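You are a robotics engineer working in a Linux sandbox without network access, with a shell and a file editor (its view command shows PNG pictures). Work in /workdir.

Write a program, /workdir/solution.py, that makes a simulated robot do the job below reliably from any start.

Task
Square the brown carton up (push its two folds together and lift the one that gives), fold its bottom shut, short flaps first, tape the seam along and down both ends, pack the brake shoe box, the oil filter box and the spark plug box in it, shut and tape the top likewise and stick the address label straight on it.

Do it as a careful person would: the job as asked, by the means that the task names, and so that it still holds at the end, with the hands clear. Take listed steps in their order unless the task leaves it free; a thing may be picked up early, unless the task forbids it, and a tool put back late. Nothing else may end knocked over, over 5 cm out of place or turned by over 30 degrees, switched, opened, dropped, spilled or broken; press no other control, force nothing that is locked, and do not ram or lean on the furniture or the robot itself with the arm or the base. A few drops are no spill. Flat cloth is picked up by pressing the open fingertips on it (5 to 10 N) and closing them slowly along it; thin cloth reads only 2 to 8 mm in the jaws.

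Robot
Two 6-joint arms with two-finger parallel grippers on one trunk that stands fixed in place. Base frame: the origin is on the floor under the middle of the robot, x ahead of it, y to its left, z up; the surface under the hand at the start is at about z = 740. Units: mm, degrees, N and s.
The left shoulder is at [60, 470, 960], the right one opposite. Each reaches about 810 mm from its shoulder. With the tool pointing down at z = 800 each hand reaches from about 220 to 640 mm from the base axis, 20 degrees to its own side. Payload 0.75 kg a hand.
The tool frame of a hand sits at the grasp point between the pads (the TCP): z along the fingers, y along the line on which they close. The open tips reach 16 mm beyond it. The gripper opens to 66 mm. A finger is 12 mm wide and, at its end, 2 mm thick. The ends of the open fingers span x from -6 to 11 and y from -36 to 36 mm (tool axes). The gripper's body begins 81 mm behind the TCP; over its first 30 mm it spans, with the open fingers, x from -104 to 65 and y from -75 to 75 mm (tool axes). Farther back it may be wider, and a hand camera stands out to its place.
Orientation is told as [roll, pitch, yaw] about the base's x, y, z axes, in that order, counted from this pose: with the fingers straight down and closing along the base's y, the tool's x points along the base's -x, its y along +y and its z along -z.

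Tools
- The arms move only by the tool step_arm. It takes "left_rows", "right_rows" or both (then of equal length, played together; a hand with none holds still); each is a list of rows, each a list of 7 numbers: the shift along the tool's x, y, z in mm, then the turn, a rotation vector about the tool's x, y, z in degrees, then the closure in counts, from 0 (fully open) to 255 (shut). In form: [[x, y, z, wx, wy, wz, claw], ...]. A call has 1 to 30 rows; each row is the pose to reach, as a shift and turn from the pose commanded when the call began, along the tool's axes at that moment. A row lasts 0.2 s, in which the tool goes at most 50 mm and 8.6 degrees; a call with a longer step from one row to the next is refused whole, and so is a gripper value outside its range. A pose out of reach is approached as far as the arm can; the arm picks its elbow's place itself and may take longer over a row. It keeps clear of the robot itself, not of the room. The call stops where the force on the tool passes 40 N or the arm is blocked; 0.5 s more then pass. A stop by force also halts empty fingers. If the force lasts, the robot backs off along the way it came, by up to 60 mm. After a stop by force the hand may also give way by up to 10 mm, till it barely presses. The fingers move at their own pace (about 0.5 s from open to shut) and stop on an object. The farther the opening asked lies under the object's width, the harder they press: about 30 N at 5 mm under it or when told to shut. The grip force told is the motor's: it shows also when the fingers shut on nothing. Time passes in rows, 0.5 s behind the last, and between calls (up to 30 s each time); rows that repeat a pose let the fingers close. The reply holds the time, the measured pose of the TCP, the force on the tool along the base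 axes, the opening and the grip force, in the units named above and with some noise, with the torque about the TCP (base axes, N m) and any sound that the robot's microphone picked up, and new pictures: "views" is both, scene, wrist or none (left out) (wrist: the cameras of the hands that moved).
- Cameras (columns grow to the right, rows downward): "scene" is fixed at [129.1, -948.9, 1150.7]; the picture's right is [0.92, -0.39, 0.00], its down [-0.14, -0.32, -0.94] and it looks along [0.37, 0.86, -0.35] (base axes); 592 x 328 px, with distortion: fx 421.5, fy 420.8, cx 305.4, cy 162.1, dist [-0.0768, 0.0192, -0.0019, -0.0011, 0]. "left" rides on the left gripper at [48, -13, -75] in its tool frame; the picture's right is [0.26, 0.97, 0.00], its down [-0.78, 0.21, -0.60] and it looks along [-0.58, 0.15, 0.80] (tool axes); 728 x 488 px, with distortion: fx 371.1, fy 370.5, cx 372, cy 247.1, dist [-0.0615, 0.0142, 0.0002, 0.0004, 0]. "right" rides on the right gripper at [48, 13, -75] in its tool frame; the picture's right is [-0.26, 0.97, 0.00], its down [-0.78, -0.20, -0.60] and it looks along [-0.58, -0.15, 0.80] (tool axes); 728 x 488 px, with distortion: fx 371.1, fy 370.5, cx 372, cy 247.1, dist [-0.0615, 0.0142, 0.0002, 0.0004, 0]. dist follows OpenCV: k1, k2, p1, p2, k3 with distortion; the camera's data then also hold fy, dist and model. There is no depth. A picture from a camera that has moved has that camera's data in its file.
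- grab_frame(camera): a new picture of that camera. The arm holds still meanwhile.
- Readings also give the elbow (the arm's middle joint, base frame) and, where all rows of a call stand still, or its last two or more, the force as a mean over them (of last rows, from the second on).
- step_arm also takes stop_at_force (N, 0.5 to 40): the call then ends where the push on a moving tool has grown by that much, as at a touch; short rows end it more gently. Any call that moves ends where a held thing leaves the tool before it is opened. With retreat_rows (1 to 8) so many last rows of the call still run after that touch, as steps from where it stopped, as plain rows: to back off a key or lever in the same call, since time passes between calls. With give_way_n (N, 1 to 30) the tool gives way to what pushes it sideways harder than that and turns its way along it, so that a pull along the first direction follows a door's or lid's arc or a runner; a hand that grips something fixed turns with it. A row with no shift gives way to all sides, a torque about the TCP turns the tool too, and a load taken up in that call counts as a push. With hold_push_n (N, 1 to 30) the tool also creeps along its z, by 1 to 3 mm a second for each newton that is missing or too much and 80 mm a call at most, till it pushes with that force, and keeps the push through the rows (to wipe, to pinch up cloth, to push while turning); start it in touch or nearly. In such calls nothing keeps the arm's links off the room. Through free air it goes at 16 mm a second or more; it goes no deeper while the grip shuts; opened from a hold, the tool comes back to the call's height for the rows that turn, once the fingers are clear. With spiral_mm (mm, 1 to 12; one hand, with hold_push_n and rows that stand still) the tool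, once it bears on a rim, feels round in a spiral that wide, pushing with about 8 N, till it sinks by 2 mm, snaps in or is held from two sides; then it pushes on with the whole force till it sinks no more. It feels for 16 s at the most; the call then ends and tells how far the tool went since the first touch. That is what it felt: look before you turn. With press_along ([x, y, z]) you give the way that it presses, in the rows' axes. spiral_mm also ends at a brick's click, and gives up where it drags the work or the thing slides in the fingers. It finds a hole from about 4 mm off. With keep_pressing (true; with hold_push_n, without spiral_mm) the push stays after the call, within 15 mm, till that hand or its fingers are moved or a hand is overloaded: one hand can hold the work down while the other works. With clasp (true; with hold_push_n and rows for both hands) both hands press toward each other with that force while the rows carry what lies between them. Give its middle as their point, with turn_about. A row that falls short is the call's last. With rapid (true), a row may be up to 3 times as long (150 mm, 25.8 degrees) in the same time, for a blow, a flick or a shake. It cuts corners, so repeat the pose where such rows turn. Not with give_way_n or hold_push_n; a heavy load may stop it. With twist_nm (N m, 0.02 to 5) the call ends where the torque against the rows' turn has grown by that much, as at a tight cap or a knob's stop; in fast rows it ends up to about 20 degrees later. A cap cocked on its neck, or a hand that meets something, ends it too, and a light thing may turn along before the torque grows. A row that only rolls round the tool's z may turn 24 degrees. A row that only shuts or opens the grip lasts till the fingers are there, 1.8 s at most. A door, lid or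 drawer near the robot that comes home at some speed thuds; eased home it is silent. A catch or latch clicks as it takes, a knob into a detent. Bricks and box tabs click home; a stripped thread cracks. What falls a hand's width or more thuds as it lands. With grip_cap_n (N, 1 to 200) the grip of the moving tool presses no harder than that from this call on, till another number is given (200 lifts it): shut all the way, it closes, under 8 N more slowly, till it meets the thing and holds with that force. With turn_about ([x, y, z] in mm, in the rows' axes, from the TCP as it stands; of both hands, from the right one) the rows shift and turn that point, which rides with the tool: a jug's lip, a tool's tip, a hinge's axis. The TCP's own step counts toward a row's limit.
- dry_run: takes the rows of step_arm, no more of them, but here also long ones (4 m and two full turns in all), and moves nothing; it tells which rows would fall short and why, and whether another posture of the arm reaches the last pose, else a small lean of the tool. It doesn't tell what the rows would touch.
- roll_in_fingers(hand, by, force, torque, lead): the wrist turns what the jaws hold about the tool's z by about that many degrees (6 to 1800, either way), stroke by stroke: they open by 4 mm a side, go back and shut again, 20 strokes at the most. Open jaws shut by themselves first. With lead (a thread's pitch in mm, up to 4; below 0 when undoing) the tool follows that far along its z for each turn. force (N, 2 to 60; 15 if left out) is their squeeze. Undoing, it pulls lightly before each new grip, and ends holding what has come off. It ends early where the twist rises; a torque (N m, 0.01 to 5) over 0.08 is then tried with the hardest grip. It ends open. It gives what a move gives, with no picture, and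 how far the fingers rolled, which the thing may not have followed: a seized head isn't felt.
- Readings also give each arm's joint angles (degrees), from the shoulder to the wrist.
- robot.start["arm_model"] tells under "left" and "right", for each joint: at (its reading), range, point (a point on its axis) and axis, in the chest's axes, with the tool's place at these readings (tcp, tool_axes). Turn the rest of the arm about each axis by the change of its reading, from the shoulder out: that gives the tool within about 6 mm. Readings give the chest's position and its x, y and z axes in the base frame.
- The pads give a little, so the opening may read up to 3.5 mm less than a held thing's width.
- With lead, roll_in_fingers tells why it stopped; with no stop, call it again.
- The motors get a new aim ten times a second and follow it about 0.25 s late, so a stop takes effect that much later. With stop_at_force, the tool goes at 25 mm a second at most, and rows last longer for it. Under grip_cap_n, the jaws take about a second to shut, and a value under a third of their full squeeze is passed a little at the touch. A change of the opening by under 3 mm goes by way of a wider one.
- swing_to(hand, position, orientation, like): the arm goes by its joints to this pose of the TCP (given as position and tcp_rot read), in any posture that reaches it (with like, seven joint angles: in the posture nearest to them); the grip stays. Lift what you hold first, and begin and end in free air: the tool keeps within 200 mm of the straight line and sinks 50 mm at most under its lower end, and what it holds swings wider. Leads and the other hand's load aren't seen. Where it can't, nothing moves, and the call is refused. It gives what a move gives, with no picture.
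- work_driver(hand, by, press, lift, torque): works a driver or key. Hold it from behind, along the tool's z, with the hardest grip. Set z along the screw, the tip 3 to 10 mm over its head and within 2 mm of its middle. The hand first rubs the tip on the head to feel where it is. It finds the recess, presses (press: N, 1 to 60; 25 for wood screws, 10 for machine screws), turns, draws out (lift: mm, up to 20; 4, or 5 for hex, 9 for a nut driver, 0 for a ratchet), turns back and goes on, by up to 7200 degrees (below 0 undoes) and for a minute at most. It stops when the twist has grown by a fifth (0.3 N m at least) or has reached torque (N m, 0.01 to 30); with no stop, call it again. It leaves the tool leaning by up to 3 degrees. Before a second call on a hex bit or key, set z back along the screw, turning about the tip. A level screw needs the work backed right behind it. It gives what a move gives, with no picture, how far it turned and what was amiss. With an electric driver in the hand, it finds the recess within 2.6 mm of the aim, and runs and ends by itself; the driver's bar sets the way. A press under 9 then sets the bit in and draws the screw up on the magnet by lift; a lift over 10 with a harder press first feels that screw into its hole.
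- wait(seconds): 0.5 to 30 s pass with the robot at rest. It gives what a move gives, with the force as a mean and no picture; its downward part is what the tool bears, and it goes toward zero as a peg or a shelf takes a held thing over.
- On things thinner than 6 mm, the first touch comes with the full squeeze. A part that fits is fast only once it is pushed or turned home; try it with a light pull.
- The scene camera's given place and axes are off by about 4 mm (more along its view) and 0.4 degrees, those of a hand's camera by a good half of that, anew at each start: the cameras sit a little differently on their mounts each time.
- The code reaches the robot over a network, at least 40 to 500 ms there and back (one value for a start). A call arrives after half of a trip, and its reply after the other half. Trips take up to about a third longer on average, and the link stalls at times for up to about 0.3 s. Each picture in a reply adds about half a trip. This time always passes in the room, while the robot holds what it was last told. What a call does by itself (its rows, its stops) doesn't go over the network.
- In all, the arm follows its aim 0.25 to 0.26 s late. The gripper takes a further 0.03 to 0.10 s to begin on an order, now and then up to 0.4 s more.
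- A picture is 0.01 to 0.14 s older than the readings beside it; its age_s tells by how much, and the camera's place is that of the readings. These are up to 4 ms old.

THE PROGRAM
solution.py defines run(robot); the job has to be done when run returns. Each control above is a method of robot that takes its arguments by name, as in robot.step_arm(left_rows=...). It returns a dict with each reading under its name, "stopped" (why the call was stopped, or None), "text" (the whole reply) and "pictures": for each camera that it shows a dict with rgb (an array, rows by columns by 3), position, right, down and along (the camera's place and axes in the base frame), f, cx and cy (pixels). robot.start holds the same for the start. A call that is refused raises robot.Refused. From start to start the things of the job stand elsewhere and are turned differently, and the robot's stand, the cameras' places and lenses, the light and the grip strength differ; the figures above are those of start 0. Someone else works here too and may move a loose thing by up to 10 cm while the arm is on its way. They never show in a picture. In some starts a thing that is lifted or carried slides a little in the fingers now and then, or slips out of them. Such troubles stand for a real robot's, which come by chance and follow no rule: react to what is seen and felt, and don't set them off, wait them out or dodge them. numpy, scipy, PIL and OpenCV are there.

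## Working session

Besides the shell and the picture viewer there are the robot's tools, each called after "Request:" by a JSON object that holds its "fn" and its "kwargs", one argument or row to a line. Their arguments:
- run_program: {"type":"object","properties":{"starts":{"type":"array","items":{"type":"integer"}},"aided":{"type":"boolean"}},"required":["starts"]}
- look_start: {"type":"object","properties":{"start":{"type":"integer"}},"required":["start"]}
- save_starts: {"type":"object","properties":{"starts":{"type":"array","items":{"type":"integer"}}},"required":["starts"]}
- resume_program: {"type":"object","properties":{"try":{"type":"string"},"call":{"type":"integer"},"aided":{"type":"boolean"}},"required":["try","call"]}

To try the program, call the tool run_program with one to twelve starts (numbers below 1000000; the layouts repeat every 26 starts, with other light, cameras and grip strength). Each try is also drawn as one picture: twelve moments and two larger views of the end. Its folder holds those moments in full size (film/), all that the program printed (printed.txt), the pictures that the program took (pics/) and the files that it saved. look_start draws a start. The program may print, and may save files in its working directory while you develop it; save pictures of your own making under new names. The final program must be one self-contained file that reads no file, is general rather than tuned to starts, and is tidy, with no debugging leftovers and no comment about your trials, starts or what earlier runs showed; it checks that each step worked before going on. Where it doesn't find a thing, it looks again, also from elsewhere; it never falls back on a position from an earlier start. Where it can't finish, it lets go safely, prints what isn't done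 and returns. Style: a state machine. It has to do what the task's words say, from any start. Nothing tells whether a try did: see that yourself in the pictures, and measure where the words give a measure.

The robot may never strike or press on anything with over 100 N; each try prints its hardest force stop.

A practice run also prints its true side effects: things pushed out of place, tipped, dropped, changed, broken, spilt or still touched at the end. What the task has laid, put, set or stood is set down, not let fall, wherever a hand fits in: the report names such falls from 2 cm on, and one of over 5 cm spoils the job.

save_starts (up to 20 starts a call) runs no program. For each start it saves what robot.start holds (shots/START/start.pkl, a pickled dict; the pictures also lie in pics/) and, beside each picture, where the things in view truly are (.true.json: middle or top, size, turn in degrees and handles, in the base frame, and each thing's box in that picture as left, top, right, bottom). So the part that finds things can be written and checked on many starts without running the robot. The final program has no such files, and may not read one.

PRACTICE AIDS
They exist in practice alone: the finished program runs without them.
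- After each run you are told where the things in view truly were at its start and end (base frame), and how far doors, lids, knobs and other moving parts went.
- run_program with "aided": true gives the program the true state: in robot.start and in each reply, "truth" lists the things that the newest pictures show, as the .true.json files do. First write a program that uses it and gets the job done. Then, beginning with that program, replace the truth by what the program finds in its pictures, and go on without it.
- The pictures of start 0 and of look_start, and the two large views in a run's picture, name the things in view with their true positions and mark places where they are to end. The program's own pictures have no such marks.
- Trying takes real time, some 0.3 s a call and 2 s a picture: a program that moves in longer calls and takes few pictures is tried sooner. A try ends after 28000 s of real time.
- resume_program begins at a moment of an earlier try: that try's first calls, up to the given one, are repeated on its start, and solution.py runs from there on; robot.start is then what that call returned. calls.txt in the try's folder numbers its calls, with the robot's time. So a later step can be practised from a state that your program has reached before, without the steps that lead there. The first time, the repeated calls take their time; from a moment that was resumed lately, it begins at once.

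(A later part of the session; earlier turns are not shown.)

Request:
{"fn": "run_program", "kwargs": {
  "starts": [11,7,9,16],
  "aided": true
}}

```text
start 11: the program ran to its end; ended at 31 s after 15 calls; force stops 0; side effects: none; picture: runs/053_start11/film.png
truly, at the start (base frame, mm): brown carton middle [440.0, -25.0, 742.0], turned -90.0 degrees; brake shoe box middle [375.0, 225.0, 757.0], turned 0.0 degrees; brown carton inside top [395.0, -25.0, 818.0], turned -90.0 degrees; oil filter box middle [446.0, 360.0, 760.0], turned 148.0 degrees; spark plug box middle [341.0, 160.0, 752.0], turned 167.0 degrees; address label middle [545.0, 220.0, 815.0], turned -90.0 degrees; brown carton front bottom flap middle [351.0, -25.0, 742.0], turned to 0.0 degrees (shut 90.0, open 0.0); brown carton back bottom flap middle [351.0, -175.0, 751.0], turned to 0.0 degrees (shut 90.0, open 0.0); brown carton left bottom flap middle [355.0, 10.0, 748.0], turned to 0.0 degrees (shut 90.0, open 0.0); brown carton back wall middle [440.0, -175.0, 751.0], turned to 178.0 degrees (shut 90.0, open 0.0); brown carton left wall middle [440.0, 10.0, 748.0], turned to 2.0 degrees (shut 90.0, open 0.0); label feeder middle [571.0, 220.0, 777.0], turned -90.0 degrees; brown carton front top flap middle [529.0, -25.0, 742.0], turned to 0.0 degrees (shut 90.0, open 0.0); brown carton left top flap middle [525.0, 10.0, 748.0], turned to 0.0 degrees (shut 90.0, open 0.0); brown carton back top flap middle [529.0, -175.0, 751.0], turned to 0.0 degrees (shut 90.0, open 0.0); red tape gun middle [464.0, -426.0, 769.0], turned 10.0 degrees
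truly, at the end (base frame, mm): brown carton middle [440.0, -25.0, 742.0], turned -90.0 degrees; brake shoe box middle [375.0, 225.0, 757.0], turned 0.0 degrees; brown carton inside top [395.0, -25.0, 818.0], turned -90.0 degrees; oil filter box middle [446.0, 360.0, 760.0], turned 148.0 degrees; spark plug box middle [341.0, 160.0, 752.0], turned 167.0 degrees; address label middle [545.0, 220.0, 815.0], turned -90.0 degrees; brown carton back wall middle [440.0, -175.0, 751.0], turned to 178.0 degrees (shut 90.0, open 0.0); brown carton left bottom flap middle [355.0, 10.0, 748.0], turned to 0.0 degrees (shut 90.0, open 0.0); brown carton left wall middle [440.0, 10.0, 748.0], turned to 2.0 degrees (shut 90.0, open 0.0); brown carton front top flap middle [529.0, -25.0, 742.0], turned to 0.0 degrees (shut 90.0, open 0.0); brown carton back top flap middle [529.0, -175.0, 751.0], turned to 0.0 degrees (shut 90.0, open 0.0); brown carton front bottom flap middle [351.0, -25.0, 742.0], turned to 0.0 degrees (shut 90.0, open 0.0); brown carton left top flap middle [525.0, 10.0, 748.0], turned to 0.0 degrees (shut 90.0, open 0.0); brown carton back bottom flap middle [351.0, -175.0, 751.0], turned to 0.0 degrees (shut 90.0, open 0.0); label feeder middle [571.0, 220.0, 777.0], turned -90.0 degrees; red tape gun middle [464.0, -426.0, 769.0], turned 10.0 degrees
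truly, parts that move: brown carton front bottom flap turns from 90 (shut) to 0 (open) degrees: 0 at the start, 0 to 0 on the way, 0 at the end; brown carton back bottom flap turns from 90 (shut) to 0 (open) degrees: 0 at the start, 0 to 0 on the way, 0 at the end; brown carton left bottom flap turns from 90 (shut) to 0 (open) degrees: 0 at the start, 0 to 0 on the way, 0 at the end; brown carton back wall turns from 90 (shut) to 0 (open) degrees: 178 at the start, 178 to 178 on the way, 178 at the end; brown carton left wall turns from 90 (shut) to 0 (open) degrees: 2 at the start, 2 to 2 on the way, 2 at the end; brown carton front top flap turns from 90 (shut) to 0 (open) degrees: 0 at the start, 0 to 0 on the way, 0 at the end; brown carton left top flap turns from 90 (shut) to 0 (open) degrees: 0 at the start, 0 to 0 on the way, 0 at the end; brown carton back top flap turns from 90 (shut) to 0 (open) degrees: 0 at the start, 0 to 0 on the way, 0 at the end

start 7: the program ran to its end; ended at 560 s after 253 calls; force stops 0; side effects: carton right bottom is still touched; picture: runs/053_start7/film.png
truly, at the start (base frame, mm): brown carton middle [390.0, -25.0, 742.0], turned -90.0 degrees; brake shoe box middle [325.0, 225.0, 757.0], turned 0.0 degrees; brown carton inside top [345.0, -25.0, 818.0], turned -90.0 degrees; oil filter box middle [376.0, 312.0, 760.0], turned 106.0 degrees; spark plug box middle [283.0, 136.0, 752.0], turned 77.0 degrees; address label middle [495.0, 220.0, 815.0], turned -90.0 degrees; label feeder middle [521.0, 220.0, 777.0], turned -90.0 degrees; brown carton front bottom flap middle [301.0, -25.0, 742.0], turned to 0.0 degrees (shut 90.0, open 0.0); brown carton left bottom flap middle [305.0,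 10.0, 748.0], turned to 0.0 degrees (shut 90.0, open 0.0); brown carton left wall middle [390.0, 10.0, 748.0], turned to 2.0 degrees (shut 90.0, open 0.0); brown carton back bottom flap middle [301.0, -175.0, 751.0], turned to 0.0 degrees (shut 90.0, open 0.0); brown carton back wall middle [390.0, -175.0, 751.0], turned to 178.0 degrees (shut 90.0, open 0.0); brown carton left top flap middle [475.0, 10.0, 748.0], turned to 0.0 degrees (shut 90.0, open 0.0); brown carton front top flap middle [479.0, -25.0, 742.0], turned to 0.0 degrees (shut 90.0, open 0.0); brown carton back top flap middle [479.0, -175.0, 751.0], turned to 0.0 degrees (shut 90.0, open 0.0); red tape gun middle [414.0, -426.0, 769.0], turned 10.0 degrees
truly, at the end (base frame, mm): brown carton middle [357.0, 15.0, 780.0], turned -108.0 degrees; brake shoe box middle [314.0, 429.0, 757.0], turned 30.0 degrees; brown carton inside top [337.0, 27.0, 866.0], turned -108.0 degrees; oil filter box middle [376.0, 312.0, 760.0], turned 106.0 degrees; spark plug box middle [274.0, 246.0, 752.0], turned 118.0 degrees; address label middle [495.0, 220.0, 815.0], turned -90.0 degrees; brown carton left bottom flap middle [292.0, 74.0, 807.0], turned to 0.1 degrees (shut 90.0, open 0.0); brown carton right bottom flap middle [223.0, -134.0, 819.0], turned to 1.6 degrees (shut 90.0, open 0.0); brown carton front bottom flap middle [276.0, 42.0, 804.0], turned to 0.0 degrees (shut 90.0, open 0.0); brown carton back bottom flap middle [232.0, -100.0, 823.0], turned to -1.3 degrees (shut 90.0, open 0.0); brown carton right wall middle [300.0, -161.0, 795.0], turned to 2.0 degrees (shut 90.0, open 0.0); brown carton back wall middle [313.0, -128.0, 799.0], turned to 178.0 degrees (shut 90.0, open 0.0); brown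 carton left wall middle [369.0, 48.0, 785.0], turned to 2.0 degrees (shut 90.0, open 0.0); brown carton right top flap middle [378.0, -188.0, 772.0], turned to 0.7 degrees (shut 90.0, open 0.0); brown carton back top flap middle [394.0, -156.0, 775.0], turned to -0.4 degrees (shut 90.0, open 0.0); brown carton left top flap middle [447.0, 21.0, 762.0], turned to -1.2 degrees (shut 90.0, open 0.0)
truly, parts that move: brown carton front bottom flap turns from 90 (shut) to 0 (open) degrees: 0 at the start, 0 to 0.3 on the way, 0 at the end; brown carton left bottom flap turns from 90 (shut) to 0 (open) degrees: 0 at the start, 0 to 0.4 on the way, 0.1 at the end; brown carton left wall turns from 90 (shut) to 0 (open) degrees: 2 at the start, 2 to 2 on the way, 2 at the end; brown carton back bottom flap turns from 90 (shut) to 0 (open) degrees: 0 at the start, -9.1 to 0.1 on the way, -1.3 at the end; brown carton back wall turns from 90 (shut) to 0 (open) degrees: 178 at the start, 178 to 178 on the way, 178 at the end; brown carton left top flap turns from 90 (shut) to 0 (open) degrees: 0 at the start, -8.4 to 0 on the way, -1.2 at the end; brown carton front top flap turns from 90 (shut) to 0 (open) degrees: 0 at the start, 0 to 1.7 on the way, 1.5 at the end; brown carton back top flap turns from 90 (shut) to 0 (open) degrees: 0 at the start, -5.8 to 0.1 on the way, -0.4 at the end
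square: the carton has not stayed square
square: the carton is not to be seen
square: the carton has not stayed square
square: the carton has not stayed square
Not done: square and what follows it.

start 9: the program ran to its end; ended at 550 s after 226 calls; force stops 0; side effects: none; picture: runs/053_start9/film.png
truly, at the start (base frame, mm): brown carton middle [490.0, -125.0, 742.0], turned -90.0 degrees; brake shoe box middle [433.0, 308.0, 757.0], turned -24.0 degrees; brown carton inside top [445.0, -125.0, 818.0], turned -90.0 degrees; oil filter box middle [582.0, 229.0, 760.0], turned -34.0 degrees; spark plug box middle [440.0, 102.0, 752.0], turned -180.0 degrees; address label middle [595.0, 120.0, 815.0], turned -90.0 degrees; brown carton front bottom flap middle [401.0, -125.0, 742.0], turned to 0.0 degrees (shut 90.0, open 0.0); brown carton left bottom flap middle [405.0, -90.0, 748.0], turned to 0.0 degrees (shut 90.0, open 0.0); brown carton left wall middle [490.0, -90.0, 748.0], turned to 2.0 degrees (shut 90.0, open 0.0); brown carton back bottom flap middle [401.0, -275.0, 751.0], turned to 0.0 degrees (shut 90.0, open 0.0); brown carton back wall middle [490.0, -275.0, 751.0], turned to 178.0 degrees (shut 90.0, open 0.0); brown carton left top flap middle [575.0, -90.0, 748.0], turned to 0.0 degrees (shut 90.0, open 0.0); brown carton front top flap middle [579.0, -125.0, 742.0], turned to 0.0 degrees (shut 90.0, open 0.0); brown carton back top flap middle [579.0, -275.0, 751.0], turned to 0.0 degrees (shut 90.0, open 0.0); label feeder middle [621.0, 120.0, 777.0], turned -90.0 degrees; red tape gun middle [514.0, -526.0, 769.0], turned 10.0 degrees
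truly, at the end (base frame, mm): brown carton middle [414.0, -82.0, 742.0], turned -110.0 degrees; brake shoe box middle [433.0, 308.0, 757.0], turned -24.0 degrees; brown carton inside top [372.0, -67.0, 819.0], turned -110.0 degrees; oil filter box middle [582.0, 229.0, 760.0], turned -34.0 degrees; spark plug box middle [405.0, 213.0, 752.0], turned -29.0 degrees; address label middle [595.0, 120.0, 815.0], turned -90.0 degrees; brown carton right wall middle [351.0, -256.0, 744.0], turned to 2.0 degrees (shut 90.0, open 0.0); brown carton right top flap middle [431.0, -285.0, 744.0], turned to -0.2 degrees (shut 90.0, open 0.0); brown carton left bottom flap middle [347.0, -20.0, 748.0], turned to 0.3 degrees (shut 90.0, open 0.0); brown carton back wall middle [363.0, -223.0, 751.0], turned to 178.0 degrees (shut 90.0, open 0.0); brown carton right bottom flap middle [272.0, -227.0, 744.0], turned to -0.3 degrees (shut 90.0, open 0.0); brown carton back top flap middle [447.0, -253.0, 751.0], turned to 0.6 degrees (shut 90.0, open 0.0); brown carton front bottom flap middle [331.0, -52.0, 742.0], turned to -0.1 degrees (shut 90.0, open 0.0); brown carton back bottom flap middle [280.0, -193.0, 750.0], turned to 0.7 degrees (shut 90.0, open 0.0); brown carton left wall middle [426.0, -49.0, 748.0], turned to 2.0 degrees (shut 90.0, open 0.0); red tape gun middle [514.0, -526.0, 769.0], turned 10.0 degrees
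truly, parts that move: brown carton front bottom flap turns from 90 (shut) to 0 (open) degrees: 0 at the start, -0.2 to 0.1 on the way, -0.1 at the end; brown carton left bottom flap turns from 90 (shut) to 0 (open) degrees: 0 at the start, 0 to 0.3 on the way, 0.3 at the end; brown carton left wall turns from 90 (shut) to 0 (open) degrees: 2 at the start, 2 to 2.1 on the way, 2 at the end; brown carton back bottom flap turns from 90 (shut) to 0 (open) degrees: 0 at the start, 0 to 0.7 on the way, 0.7 at the end; brown carton back wall turns from 90 (shut) to 0 (open) degrees: 178 at the start, 177.9 to 178 on the way, 178 at the end; brown carton left top flap turns from 90 (shut) to 0 (open) degrees: 0 at the start, 0 to 0.3 on the way, 0.3 at the end; brown carton front top flap turns from 90 (shut) to 0 (open) degrees: 0 at the start, -0.1 to 0.2 on the way, -0.1 at the end; brown carton back top flap turns from 90 (shut) to 0 (open) degrees: 0 at the start, 0 to 0.6 on the way, 0.6 at the end
square: the carton has not stayed square
square: the carton has not stayed square
square: the carton has not stayed square
square: the carton is not to be seen
Not done: square and what follows it.

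start 16: the program ran to its end; ended at 261 s after 107 calls; force stops 0; side effects: none; picture: runs/053_start16/film.png
truly, at the start (base frame, mm): brown carton middle [344.0, -156.0, 742.0], turned -77.0 degrees; brake shoe box middle [369.0, 233.0, 757.0], turned -129.0 degrees; brown carton inside top [300.0, -165.0, 818.0], turned -77.0 degrees; oil filter box middle [412.0, 20.0, 760.0], turned -172.0 degrees; spark plug box middle [264.0, 49.0, 752.0], turned 17.0 degrees; address label middle [530.0, 105.0, 815.0], turned -75.0 degrees; brown carton left wall middle [336.0, -121.0, 748.0], turned to 2.0 degrees (shut 90.0, open 0.0); brown carton left bottom flap middle [253.0, -140.0, 748.0], turned to 0.0 degrees (shut 90.0, open 0.0); label feeder middle [556.0, 112.0, 777.0], turned -75.0 degrees; brown carton front bottom flap middle [257.0, -175.0, 742.0], turned to 0.0 degrees (shut 90.0, open 0.0); brown carton left top flap middle [419.0, -103.0, 748.0], turned to 0.0 degrees (shut 90.0, open 0.0); brown carton front top flap middle [430.0, -136.0, 742.0], turned to 0.0 degrees (shut 90.0, open 0.0); brown carton back wall middle [377.0, -302.0, 751.0], turned to 178.0 degrees (shut 90.0, open 0.0); brown carton back bottom flap middle [290.0, -321.0, 751.0], turned to 0.0 degrees (shut 90.0, open 0.0); brown carton back top flap middle [464.0, -282.0, 751.0], turned to 0.0 degrees (shut 90.0, open 0.0); red tape gun middle [416.0, -479.0, 769.0], turned 22.0 degrees
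truly, at the end (base frame, mm): brake shoe box middle [369.0, 233.0, 757.0], turned -129.0 degrees; brown carton inside top [300.0, -165.0, 818.0], turned -77.0 degrees; oil filter box middle [290.0, 345.0, 760.0], turned 0.0 degrees; spark plug box middle [428.0, 385.0, 752.0], turned -1.0 degrees; address label middle [530.0, 105.0, 815.0], turned -75.0 degrees; brown carton right bottom flap middle [302.0, -355.0, 744.0], turned to -0.0 degrees (shut 90.0, open 0.0); brown carton back bottom flap middle [290.0, -321.0, 751.0], turned to 0.0 degrees (shut 90.0, open 0.0); brown carton left wall middle [336.0, -121.0, 748.0], turned to 2.0 degrees (shut 90.0, open 0.0); brown carton right wall middle [385.0, -336.0, 744.0], turned to 2.0 degrees (shut 90.0, open 0.0); brown carton left bottom flap middle [253.0, -140.0, 748.0], turned to 0.0 degrees (shut 90.0, open 0.0); brown carton back wall middle [377.0, -302.0, 751.0], turned to 178.0 degrees (shut 90.0, open 0.0); red tape gun middle [416.0, -479.0, 769.0], turned 22.0 degrees; brown carton front bottom flap middle [257.0, -175.0, 742.0], turned to 0.0 degrees (shut 90.0, open 0.0); brown carton left top flap middle [419.0, -103.0, 748.0], turned to 0.0 degrees (shut 90.0, open 0.0); brown carton front top flap middle [430.0, -136.0, 742.0], turned to 0.0 degrees (shut 90.0, open 0.0); brown carton right top flap middle [468.0, -317.0, 744.0], turned to -0.0 degrees (shut 90.0, open 0.0)
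truly, parts that move: brown carton left wall turns from 90 (shut) to 0 (open) degrees: 2 at the start, 2 to 2 on the way, 2 at the end; brown carton left bottom flap turns from 90 (shut) to 0 (open) degrees: 0 at the start, 0 to 0 on the way, 0 at the end; brown carton front bottom flap turns from 90 (shut) to 0 (open) degrees: 0 at the start, 0 to 0 on the way, 0 at the end; brown carton left top flap turns from 90 (shut) to 0 (open) degrees: 0 at the start, 0 to 0 on the way, 0 at the end; brown carton front top flap turns from 90 (shut) to 0 (open) degrees: 0 at the start, 0 to 0 on the way, 0 at the end; brown carton back wall turns from 90 (shut) to 0 (open) degrees: 178 at the start, 178 to 178 on the way, 178 at the end; brown carton back bottom flap turns from 90 (shut) to 0 (open) degrees: 0 at the start, 0 to 0 on the way, 0 at the end; brown carton back top flap turns from 90 (shut) to 0 (open) degrees: 0 at the start, 0 to 0 on the way, 0 at the end
square: there is no place where the arms can work on the carton
square: there is no place where the arms can work on the carton
square: there is no place where the arms can work on the carton
square: there is no place where the arms can work on the carton
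Not done: square and what follows it.
```

```bash
cd /workdir/runs; cut -c1-400 053_start11/out.txt; grep TEXT 053_*/det.txt | cut -c1-420 | sed 's/[0-9.-]\+/N/g' | sort | uniq -c | sort -rn | head; for s in 7 9 16; do grep -v "fit_carton r50 0.[0-6]" 053_start$s/out.txt | cut -c1-170; done
```

```text
left [array([ 0.5, -0.7, -0.5]), array([ 0.5, -0.7, -0.5]), array([ 0.5, -0.7, -0.5]), array([ 0.3, -0.6, -0.7]), array([ 0.2, -0.6, -0.8]), array([ 0.1, -0.6, -0.8]), array([-0. , -0.5, -0.9]), array([-0.2, -0.5, -0.9])] [-48.6  27.9  87.3 -27.7  32.3 -94.8]
right [array([-0.3,  0.9, -0.3]), array([-0.3,  0.9, -0.3]), array([-0.4,  0.8, -0.5]), array([-0.4,  0.6, -0.6]), array([-0.4,  0.5, -0.8]), array([-0.4,  0.5, -0.8]), array([-0.4,  0.5, -0.8]), array([-0.4,  0.5, -0.8])] [  29.8   46.5   56.5   39.5   85.8 -138.3]
1 [array([-1. ,  1.1, -1.1]), array([ 2.4, -0.3,  0.2])] [array([337.9,  24.6, 919. ]), array([ 527.4, -119.9,  922.7])]

2 [array([10.1,  6.6,  1.7]), array([-13.5,  11.2,   1.2])] [array([368.8,  23.5, 932.2]), array([493.7, -98.8, 937.5])]

3 [array([-5.5,  9.5,  2.4]), array([ 0.4,  5.9, -0.3])] [array([396.3,  16.6, 930.3]), array([469. , -90.1, 935.8])]

4 [array([-24.4,  16.6,  10.1]), array([14.6,  0.5,  5.3])] [array([417.3,  10. , 920.6]), array([446.9, -84.9, 918.9])]
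t: 27.7
left_position: [374.7, 23.0, 918.7]
left_tcp_rot: [-49.7, 19.9, 51.3]
left_force: [-5.0, 6.4, 0.5]
left_wrist_torque: [-0.08, -0.11, -0.01]
left_gripper_width: 29.9
left_grasp_force: 0.1
left_joint angles: [54.9, 18.6, 0.0, 109.5, 0.0, -0.7, 115.4]
left_elbow: [148.0, 346.0, 1225.0]
left hand out of reach, approached as far as the arm can: row 2 (row 2: the arm can't take that pose from this posture; short by 7.0 mm and 3.0 degrees)
right_position: [471.7, -97.4, 906.1]
right_tcp_rot: [-38.6, -36.4, 176.3]
right_force: [9.3, 4.7, -2.4]
right_wrist_torque: [0.14, -0.08, 0.02]
right_gripper_width: 0.0
right_grasp_force: 26.0
right_joint angles: [26.0, 48.3, 0.0, 57.7, 50.7, 85.1, -147.0]
right_elbow: [297.0, -354.0, 1115.2]
left joints allow a turn about the tool's z of: [360.0, -110.0]
right joints allow a turn about the tool's z of: [320.0, -20.0]
chest position: [0.1, -0.1, 960.0]
chest axes: [[1.0, 0.0, 0.0], [0.0, 1.0, 0.0], [0.0, 0.0, 1.0]]
5 [array([-41.3,  21.9,  25.2]), array([28.4, -1.6, 24.4])] [array([432.4,   2.2, 904.8]), array([434.9, -82.5, 898.1])]

6 [array([-52.3,  25.2,  45.2]), array([33.3, -1.4, 44.3])] [array([441.8,  -3.8, 883.4]), array([432.3, -86.3, 858. ])]

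7 [array([-56. ,  29.6,  67.5]), array([33. , -1.4, 43.1])] [array([443. , -10.9, 858.9]), array([432.3, -86.3, 858. ])]

#15 t31 cpu3 END
    180 N_startN/detNtxt:   TEXT left joints allow a turn about the tool's z of: [N, N]
    109 N_startN/detNtxt:   TEXT left joints allow a turn about the tool's z of: [N, N] // right joints allow a turn about the tool's z of: [N, N]
    108 N_startN/detNtxt:   TEXT right joints allow a turn about the tool's z of: [N, N]
      5 N_startN/detNtxt:   TEXT left hand out of reach, approached as far as the arm can: row N (row N: the arm can't take that pose from this posture; short by N mm and N degrees) // left joints allow a turn about the tool's z of: [N, N] // right joints allow a turn about the tool's z of: [N, N]
#0 t0 cpu1 == survey
   (390,-99,-90) back[ 0.2  0.9 -0.3] front[-0.6  0.8 -0.5] bb 0/0 shear  tape [ 416. -426.][1.6 0.4 0.7] label[519. 221.][-1.6  1.1 -0. ] brake[323. 225.][-1.9  0.4  0.7
#31 t69 cpu27 == make_room
  #33 sight brake[323. 226.][-2.3  1.1  0.2] 
  #46 sight brake[310. 430.][-3.8  1.4  0.1] 
#46 t119 cpu28 == make_room
  #48 sight spark[282. 137.][-1.2  0.6  1. ] 
  #61 sight spark[272. 247.][-2.3  1.4  0.7] 
#61 t148 cpu30 == make_room
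#61 t148 cpu30 == square
  #73 fit_carton r0.0 0.96 n406 moved [10.4 -0.4] -1 (360,-110,-94) back[ 0.6 -0.2  1.4] front[ 0.2 -0.6 -0.5] lb 0/0 bb 0/0 shear 3/2 fb 0/0
  #85 fit_carton r0.0 0.97 n402 moved [6.7 1.3] -0 (357,-109,-93) back[0.7 0.4 1.5] front[ 0.6  0.1 -0.5] lb 0/0 bb 0/0 shear 3/2 fb 0/0
  #97 fit_carton r0.0 0.97 n402 moved [5.5 1.4] -0 (355,-109,-93) back[ 0.1 -0.3  1.5] front[ 0.8  0.2 -0.5] lb 0/0 bb 0/0 shear 3/2 fb 0/0
  #109 fit_carton r0.0 0.98 n412 moved [5.7 1.5] -0 (356,-109,-93) back[ 1.4 -0.3  1.3] front[ 1.   0.3 -0.5] lb 0/0 bb 0/0 shear 3/2 fb 0/0
  #121 fit_carton r0.0 0.97 n402 moved [5.4 1.2] -0 (355,-109,-93) back[ 0.8 -0.6  1.6] front[ 0.9 -0.1 -0.5] lb 0/0 bb 0/0 shear 3/2 fb 0/0
  #142 fit_carton r0.0 0.80 n397 moved [-0.5  3.5] -2 (336,-47,-109) back[-4.4  3.1 -0.8] front[-2.1  2.  -8. ] lb -18/0 fb 28/0 bb -30/-1 shear 9/2 rb 29/2
  #142 TROUBLE the carton has not stayed square square:2040>need:1658
  #152 fit_carton r0.0 0.79 n390 moved [ 0.2 -0.2] -0 (336,-47,-110) back[-4.7  3.  -1.4] front[-2.4  1.7 -8. ] lb -18/0 rb 29/2 fb 28/0 bb -30/-1 shear 8/2
#152 t340 cpu61 == square
  #164 fit_carton r0.0 0.26 n114 moved [-18.1  11.8] -12 (332,-98,-105) back[-12.  -39.8  45.3] lb -18/0 fb 28/0 shear 8/2 rb 29/0 bb -30/0
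  #164 fit_carton r150 0.25 n121 moved [-12.6  52.8] -12 (337,-57,-105) back[-5.5  1.  46. ] lb -18/0 fb 28/0 shear 8/2 rb 29/0 bb -30/0
  #169 fit_carton r0.0 0.27 n145 moved [-16.3  14.9] -14 (334,-95,-107) back[-11.6 -36.3  45.1] front[ -9.1 -37.8  30. ] lb -18/0 fb 28/0 shear 8/2 rb 29/0 bb -30/0
  #169 fit_carton r150 0.36 n204 moved [-6.9 53.4] -13 (343,-57,-106) back[-2.   2.1 44.4] front[ 0.2  0.7 30. ] lb -18/0 fb 28/0 shear 7/2 rb 29/0 bb -30/0
  #169 TROUBLE the carton is not to be seen square:2023>drag_flat:2059>glance:1732
  #179 fit_carton r0.0 0.13 n58 moved [-5.8  7. ] -4 (344,-103,-97) back[ 11.3 -46.7  46.4] lb -18/0 fb 28/0 shear 8/2 rb 29/0 bb -30/0
  #179 fit_carton r150 0.38 n179 moved [-9.3 56.1] -14 (341,-54,-107) back[-4.6  5.  46.6] lb -18/0 fb 28/0 shear 8/2 rb 29/0 bb -30/0
  #184 fit_carton r0.0 0.26 n142 moved [-16.5  11.7] -13 (334,-98,-106) back[-11.2 -39.6  45.5] lb -18/0 fb 28/0 shear 8/2 bb -30/0 rb 29/0
  #184 fit_carton r150 0.34 n187 moved [-14.3  60.4] -17 (336,-50,-110) back[-13.4  10.6  47.3] lb -18/0 fb 28/0 shear 9/2 bb -30/0 rb 29/0
#184 t394 cpu73 == square
  #200 fit_carton r50 0.90 n482 moved [-2.5 47.2] -12 (347,-64,-105) back[0.2 1.1 2.6] front[-0.3  0.9 -0.5] bb 0/0 rb 0/0 lb 0/0 shear 3/2 fb 0/0
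  #200 fit_carton r50 0.90 n501 moved [-3.4 37.4] -12 (347,-63,-105) back[ 0.2  1.4 11.3] front[-0.9  1.   3.2] bb 6/0 rb -3/0 lb -0/0 shear 5/2 fb -1/0
  #200 TROUBLE the carton has not stayed square square:2040>need:1658
  #210 fit_carton r0.0 0.93 n407 moved [-0.2  1. ] -0 (347,-63,-105) back[-0.   2.1  2.4] lb 0/0 fb 0/0 bb 0/0 shear 3/2 rb 0/0
#210 t464 cpu77 == square
  #222 fit_carton r0.0 0.95 n367 moved [3.1 3.3] -0 (353,-107,-93) back[1.2 2.5 3. ] lb 0/0 rb 0/0 bb 0/0 shear 3/2 fb 0/0
  #243 fit_carton r0.0 0.55 n260 moved [ 5.7 11.6] -2 (331,-56,-107) back[-3.   2.8  7.5] front[ -4.3   0.1 -13.2] lb -12/0 fb -19/0 rb 26/2 bb -20/-1 shear 14/2
  #243 fit_carton r150 0.45 n205 moved [11.  12.3] -1 (337,-55,-107) back[ 3.6  5.6 22.2] front[ -0.3  -1.4 -14.5] lb -9/0 fb -18/0 rb 20/2 bb -10/-1 shear 20/2
  #243 TROUBLE the carton has not stayed square square:2040>need:1658
  #253 fit_carton r0.0 0.75 n344 moved [3.4 0.4] -2 (335,-55,-109) back[-2.9  2.9  3.5] front[ 2.3 -0.1 -3.2] lb -15/0 rb 27/2 fb -28/0 bb -20/-1 shear 8/2
#253 t560 cpu89 END
#0 t0 cpu1 == survey
   (493,-203,-90) back[ 2.4 -2.9 -0.3] front[ 3.2 -3.  -0.5] bb 0/0 lb 0/ tape [ 515. -529.][ 0.5 -3.3 -0.3] label[626. 116.][ 4.9 -3.5 -0.6] brake[438. 305.][ 4.6 -2.6 -
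#31 t76 cpu27 == make_room
  #34 sight spark[443. 100.][ 2.6 -2.2  0. ] 
  #47 sight spark[409. 212.][ 3.7 -1.1 -0.3] 
#47 t140 cpu29 == make_room
#47 t140 cpu29 == square
  #59 fit_carton r0.0 0.91 n389 moved [10.6 -2.8] -1 (441,-173,-94) back[ 1.7 -1.5  0.5] front[ 3.5 -2.  -0.5] lb 0/0 rb 0/-0 bb 0/0 shear 2/2 fb 0/0
  #80 fit_carton r0.0 0.42 n188 moved [-11.9 -10. ] -2 (396,-164,-109) back[11.  22.2 81.5] lb 0/0 rb -0/-0 fb -0/0 bb 7/1 shear 35/2
  #80 fit_carton r150 0.42 n195 moved [-12. -10.] -2 (396,-164,-109) back[11.  22.3 81.7] lb 0/0 rb -0/-0 fb -0/0 bb 7/1 shear 35/2
  #85 fit_carton r0.0 0.42 n228 moved [-12.4   0.2] -4 (396,-154,-111) back[ 8.9 33.7 82.9] front[ 3.   4.5 -0.5] lb 4/0 rb 2/-0 bb 5/1 fb 3/0 shear 36/2
  #85 fit_carton r150 0.56 n289 moved [-14.4  -7.8] -3 (394,-162,-110) back[ 4.3 15.8 44.3] front[ 3.5  6.4 -0.5] lb 0/0 rb 1/-0 bb 1/1 fb 6/0 shear 19/2
  #85 TROUBLE the carton has not stayed square square:2040>need:1658
  #95 fit_carton r0.0 0.88 n478 moved [-1.3 -9.8] 1 (393,-172,-110) back[2.5 1.8 3.6] lb -1/0 rb 2/-0 bb 0/1 fb 4/0 shear 3/2
#95 t251 cpu39 == square
  #107 fit_carton r0.0 0.90 n388 moved [3.  0.2] -1 (433,-170,-94) back[4.2 1.4 3.3] lb -1/0 shear 3/2 rb 2/0 bb 0/0 fb 4/0
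  #128 fit_carton r0.0 0.41 n190 moved [-8.3 -1.1] -2 (388,-150,-109) back[11.  21.9 79.8] lb -0/0 rb 2/-0 fb 6/-0 shear 35/2 bb -11/1
  #128 fit_carton r150 0.41 n194 moved [-8.3 -1.9] -2 (388,-151,-109) back[11.2 21.2 80.9] lb -0/0 rb 2/-0 fb -0/-0 shear 35/2 bb -10/1
  #133 fit_carton r0.0 0.43 n233 moved [-9.6  6.8] -4 (387,-142,-111) back[ 8.3 31.3 82.6] lb 3/0 rb 2/-0 fb 4/-0 bb 2/1 shear 36/2
  #133 fit_carton r150 0.49 n254 moved [-20.8  12.9] -2 (376,-136,-108) back[-0.3 36.8 83.5] lb -0/0 rb 20/-0 fb 1/-0 bb -19/1 shear 36/2
  #133 TROUBLE the carton has not stayed square square:2040>need:1658
  #143 fit_carton r0.0 0.42 n204 moved [ 9.5 -9.1] -1 (385,-145,-110) back[ 7.4 27.3 82.2] rb 18/-0 bb -10/1 lb 2/0 fb 12/-0 shear 35/2
  #143 fit_carton r150 0.42 n204 moved [ 9.5 -9.1] -1 (385,-145,-110) back[ 7.4 27.3 82.2] rb 18/-0 bb -10/1 lb 2/0 fb 12/-0 shear 35/2
  #148 fit_carton r0.0 0.51 n282 moved [ 7.2 -9.5] -1 (383,-145,-110) back[ 5.7 27.9 87. ] front[-2.7 -0.6  2.7] rb 6/-0 bb -13/1 lb 2/0 fb 17/-0 shear 37/2
  #148 fit_carton r150 0.51 n282 moved [ 7.2 -9.5] -1 (383,-145,-110) back[ 5.7 27.9 87. ] front[-2.7 -0.6  2.7] rb 6/-0 bb -13/1 lb 2/0 fb 17/-0 shear 37/2
#148 t367 cpu52 == square
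  #163 fit_carton r50 0.94 n456 moved [ 5.7 -1.6] 0 (384,-161,-110) back[ 1.7 -1.5  0.1] front[ 2.7 -2.2 -0.5] bb 0/1 rb 0/-0 lb 0/0 shear 2/2 fb 0/-0
  #163 fit_carton r50 0.78 n382 moved [  2.  -11.4] 0 (383,-161,-109) back[ 1.6 -1.7  8.2] front[ 2.2 -2.7  0.8] bb 4/1 rb -1/-0 lb -0/0 shear 5/2 fb 3/-0
  #163 TROUBLE the carton has not stayed square square:2040>need:1658
  #173 fit_carton r0.0 0.94 n440 moved [-0.6  0.1] -0 (383,-161,-110) back[ 1.  -1.4 -0.1] lb 0/0 fb 0/-0 shear 2/2 bb 0/1 rb 0/-0
#173 t431 cpu56 == square
  #185 fit_carton r0.0 0.90 n355 moved [6.2 2.5] -2 (436,-168,-95) back[ 2.3 -0.1  1. ] lb 0/0 shear 2/2 rb 0/0 bb 0/0 fb 0/0
  #206 fit_carton r0.0 0.40 n176 moved [-7.4  1.7] -3 (395,-144,-110) back[11.4 21.1 80.8] lb 1/0 fb -0/-0 shear 35/2 rb 2/-0 bb -9/1
  #206 fit_carton r150 0.34 n143 moved [-35.2  12.7] -2 (368,-133,-110) back[-16.   32.1  82.9] lb 0/0 fb -2/-0 shear 35/2 rb 4/-0 bb -6/1
  #211 fit_carton r0.0 0.41 n223 moved [-9.3  8.8] -5 (394,-137,-112) back[ 8.  29.7 82.8] lb 3/0 rb 5/-0 fb 3/-0 shear 36/2 bb -2/1
  #211 fit_carton r150 0.45 n234 moved [-12.5  14. ] -4 (390,-132,-111) back[ 5.4 35.  84.4] lb 3/0 rb 15/-0 fb -1/-0 shear 36/2 bb -5/1
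  #211 TROUBLE the carton is not to be seen square:2039>glance:1732
  #221 fit_carton r0.0 0.41 n183 moved [-8.9  3.3] -4 (394,-143,-111) back[ 9.  23.2 81. ] lb 3/0 rb 1/-0 fb -0/-0 shear 35/2 bb -2/1
  #221 fit_carton r150 0.32 n138 moved [-35.1  13.1] -2 (368,-133,-110) back[-15.7  32.5  83.3] lb 0/0 rb 4/-0 fb -2/-0 shear 35/2 bb -6/1
  #226 fit_carton r0.0 0.43 n243 moved [-10.4   8.1] -4 (392,-138,-112) back[ 7.4 29.4 84.2] front[ 0.6  0.2 -0.5] lb 2/0 rb 1/-0 fb 7/-0 bb -1/1 shear 37/2
  #226 fit_carton r150 0.44 n221 moved [-12.6  11.1] -4 (390,-135,-112) back[ 5.1 32.1 84.5] front[-1.4  3.5  0.6] lb 2/0 rb 11/-0 fb 1/-0 bb -10/1 shear 36/2
#226 t548 cpu70 END
#0 t0 cpu1 == survey
   (365,-226,-77) front[ 3.8  3.3 -0.5] back[ 4.3  3.2 -0.3] bb 0/0 fb 0/ tape [ 421. -475.][5.4 3.6 1. ] label[559. 115.][ 3.3  3.5 -0. ] brake[371. 237.][ 1.7  3.6 -0. 
#31 t84 cpu26 == make_room
  #33 sight oil f[415.  24.][ 3.5  3.9 -0.8] 
  #48 sight oil f[292. 349.][2.1 3.9 0.1] 
#48 t149 cpu27 == make_room
  #50 sight spark[266.  53.][2.2 4.2 0.1] 
  #67 sight spark[430. 388.][1.8 3.2 0.6] 
#67 t189 cpu28 == make_room
#67 t189 cpu28 == square
  #67 TROUBLE there is no place where the arms can work on the carton square:2023>drag_flat:2046>best_spot:1800>need:1658
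  #77 fit_carton r0.0 0.94 n389 moved [-1.6 -0.9] -0 (363,-227,-77) back[2.3 2.2 0. ] rb 0/-0 bb 0/0 shear 2/2 lb 0/0 fb 0/0
#77 t208 cpu30 == square
  #77 TROUBLE there is no place where the arms can work on the carton square:2023>drag_flat:2046>best_spot:1800>need:1658
  #87 fit_carton r0.0 0.93 n384 moved [ 0.3 -0.2] -0 (363,-227,-78) back[2.4 2.  0.4] rb 0/-0 bb 0/0 shear 2/2 lb 0/0 fb 0/0
#87 t225 cpu31 == square
  #87 TROUBLE there is no place where the arms can work on the carton square:2023>drag_flat:2046>best_spot:1800>need:1658
  #97 fit_carton r0.0 0.92 n379 moved [-0.2  0.2] -0 (363,-227,-78) back[2.2 2.1 0.9] rb 0/-0 bb 0/0 shear 2/2 lb 0/0 fb 0/0
#97 t242 cpu32 == square
  #97 TROUBLE there is no place where the arms can work on the carton square:2023>drag_flat:2046>best_spot:1800>need:1658
  #107 fit_carton r0.0 0.94 n387 moved [-0.2  0.2] 0 (363,-226,-77) back[2.2 2.4 1. ] rb 0/-0 bb 0/0 shear 2/2 lb 0/0 fb 0/0
#107 t259 cpu33 END
```

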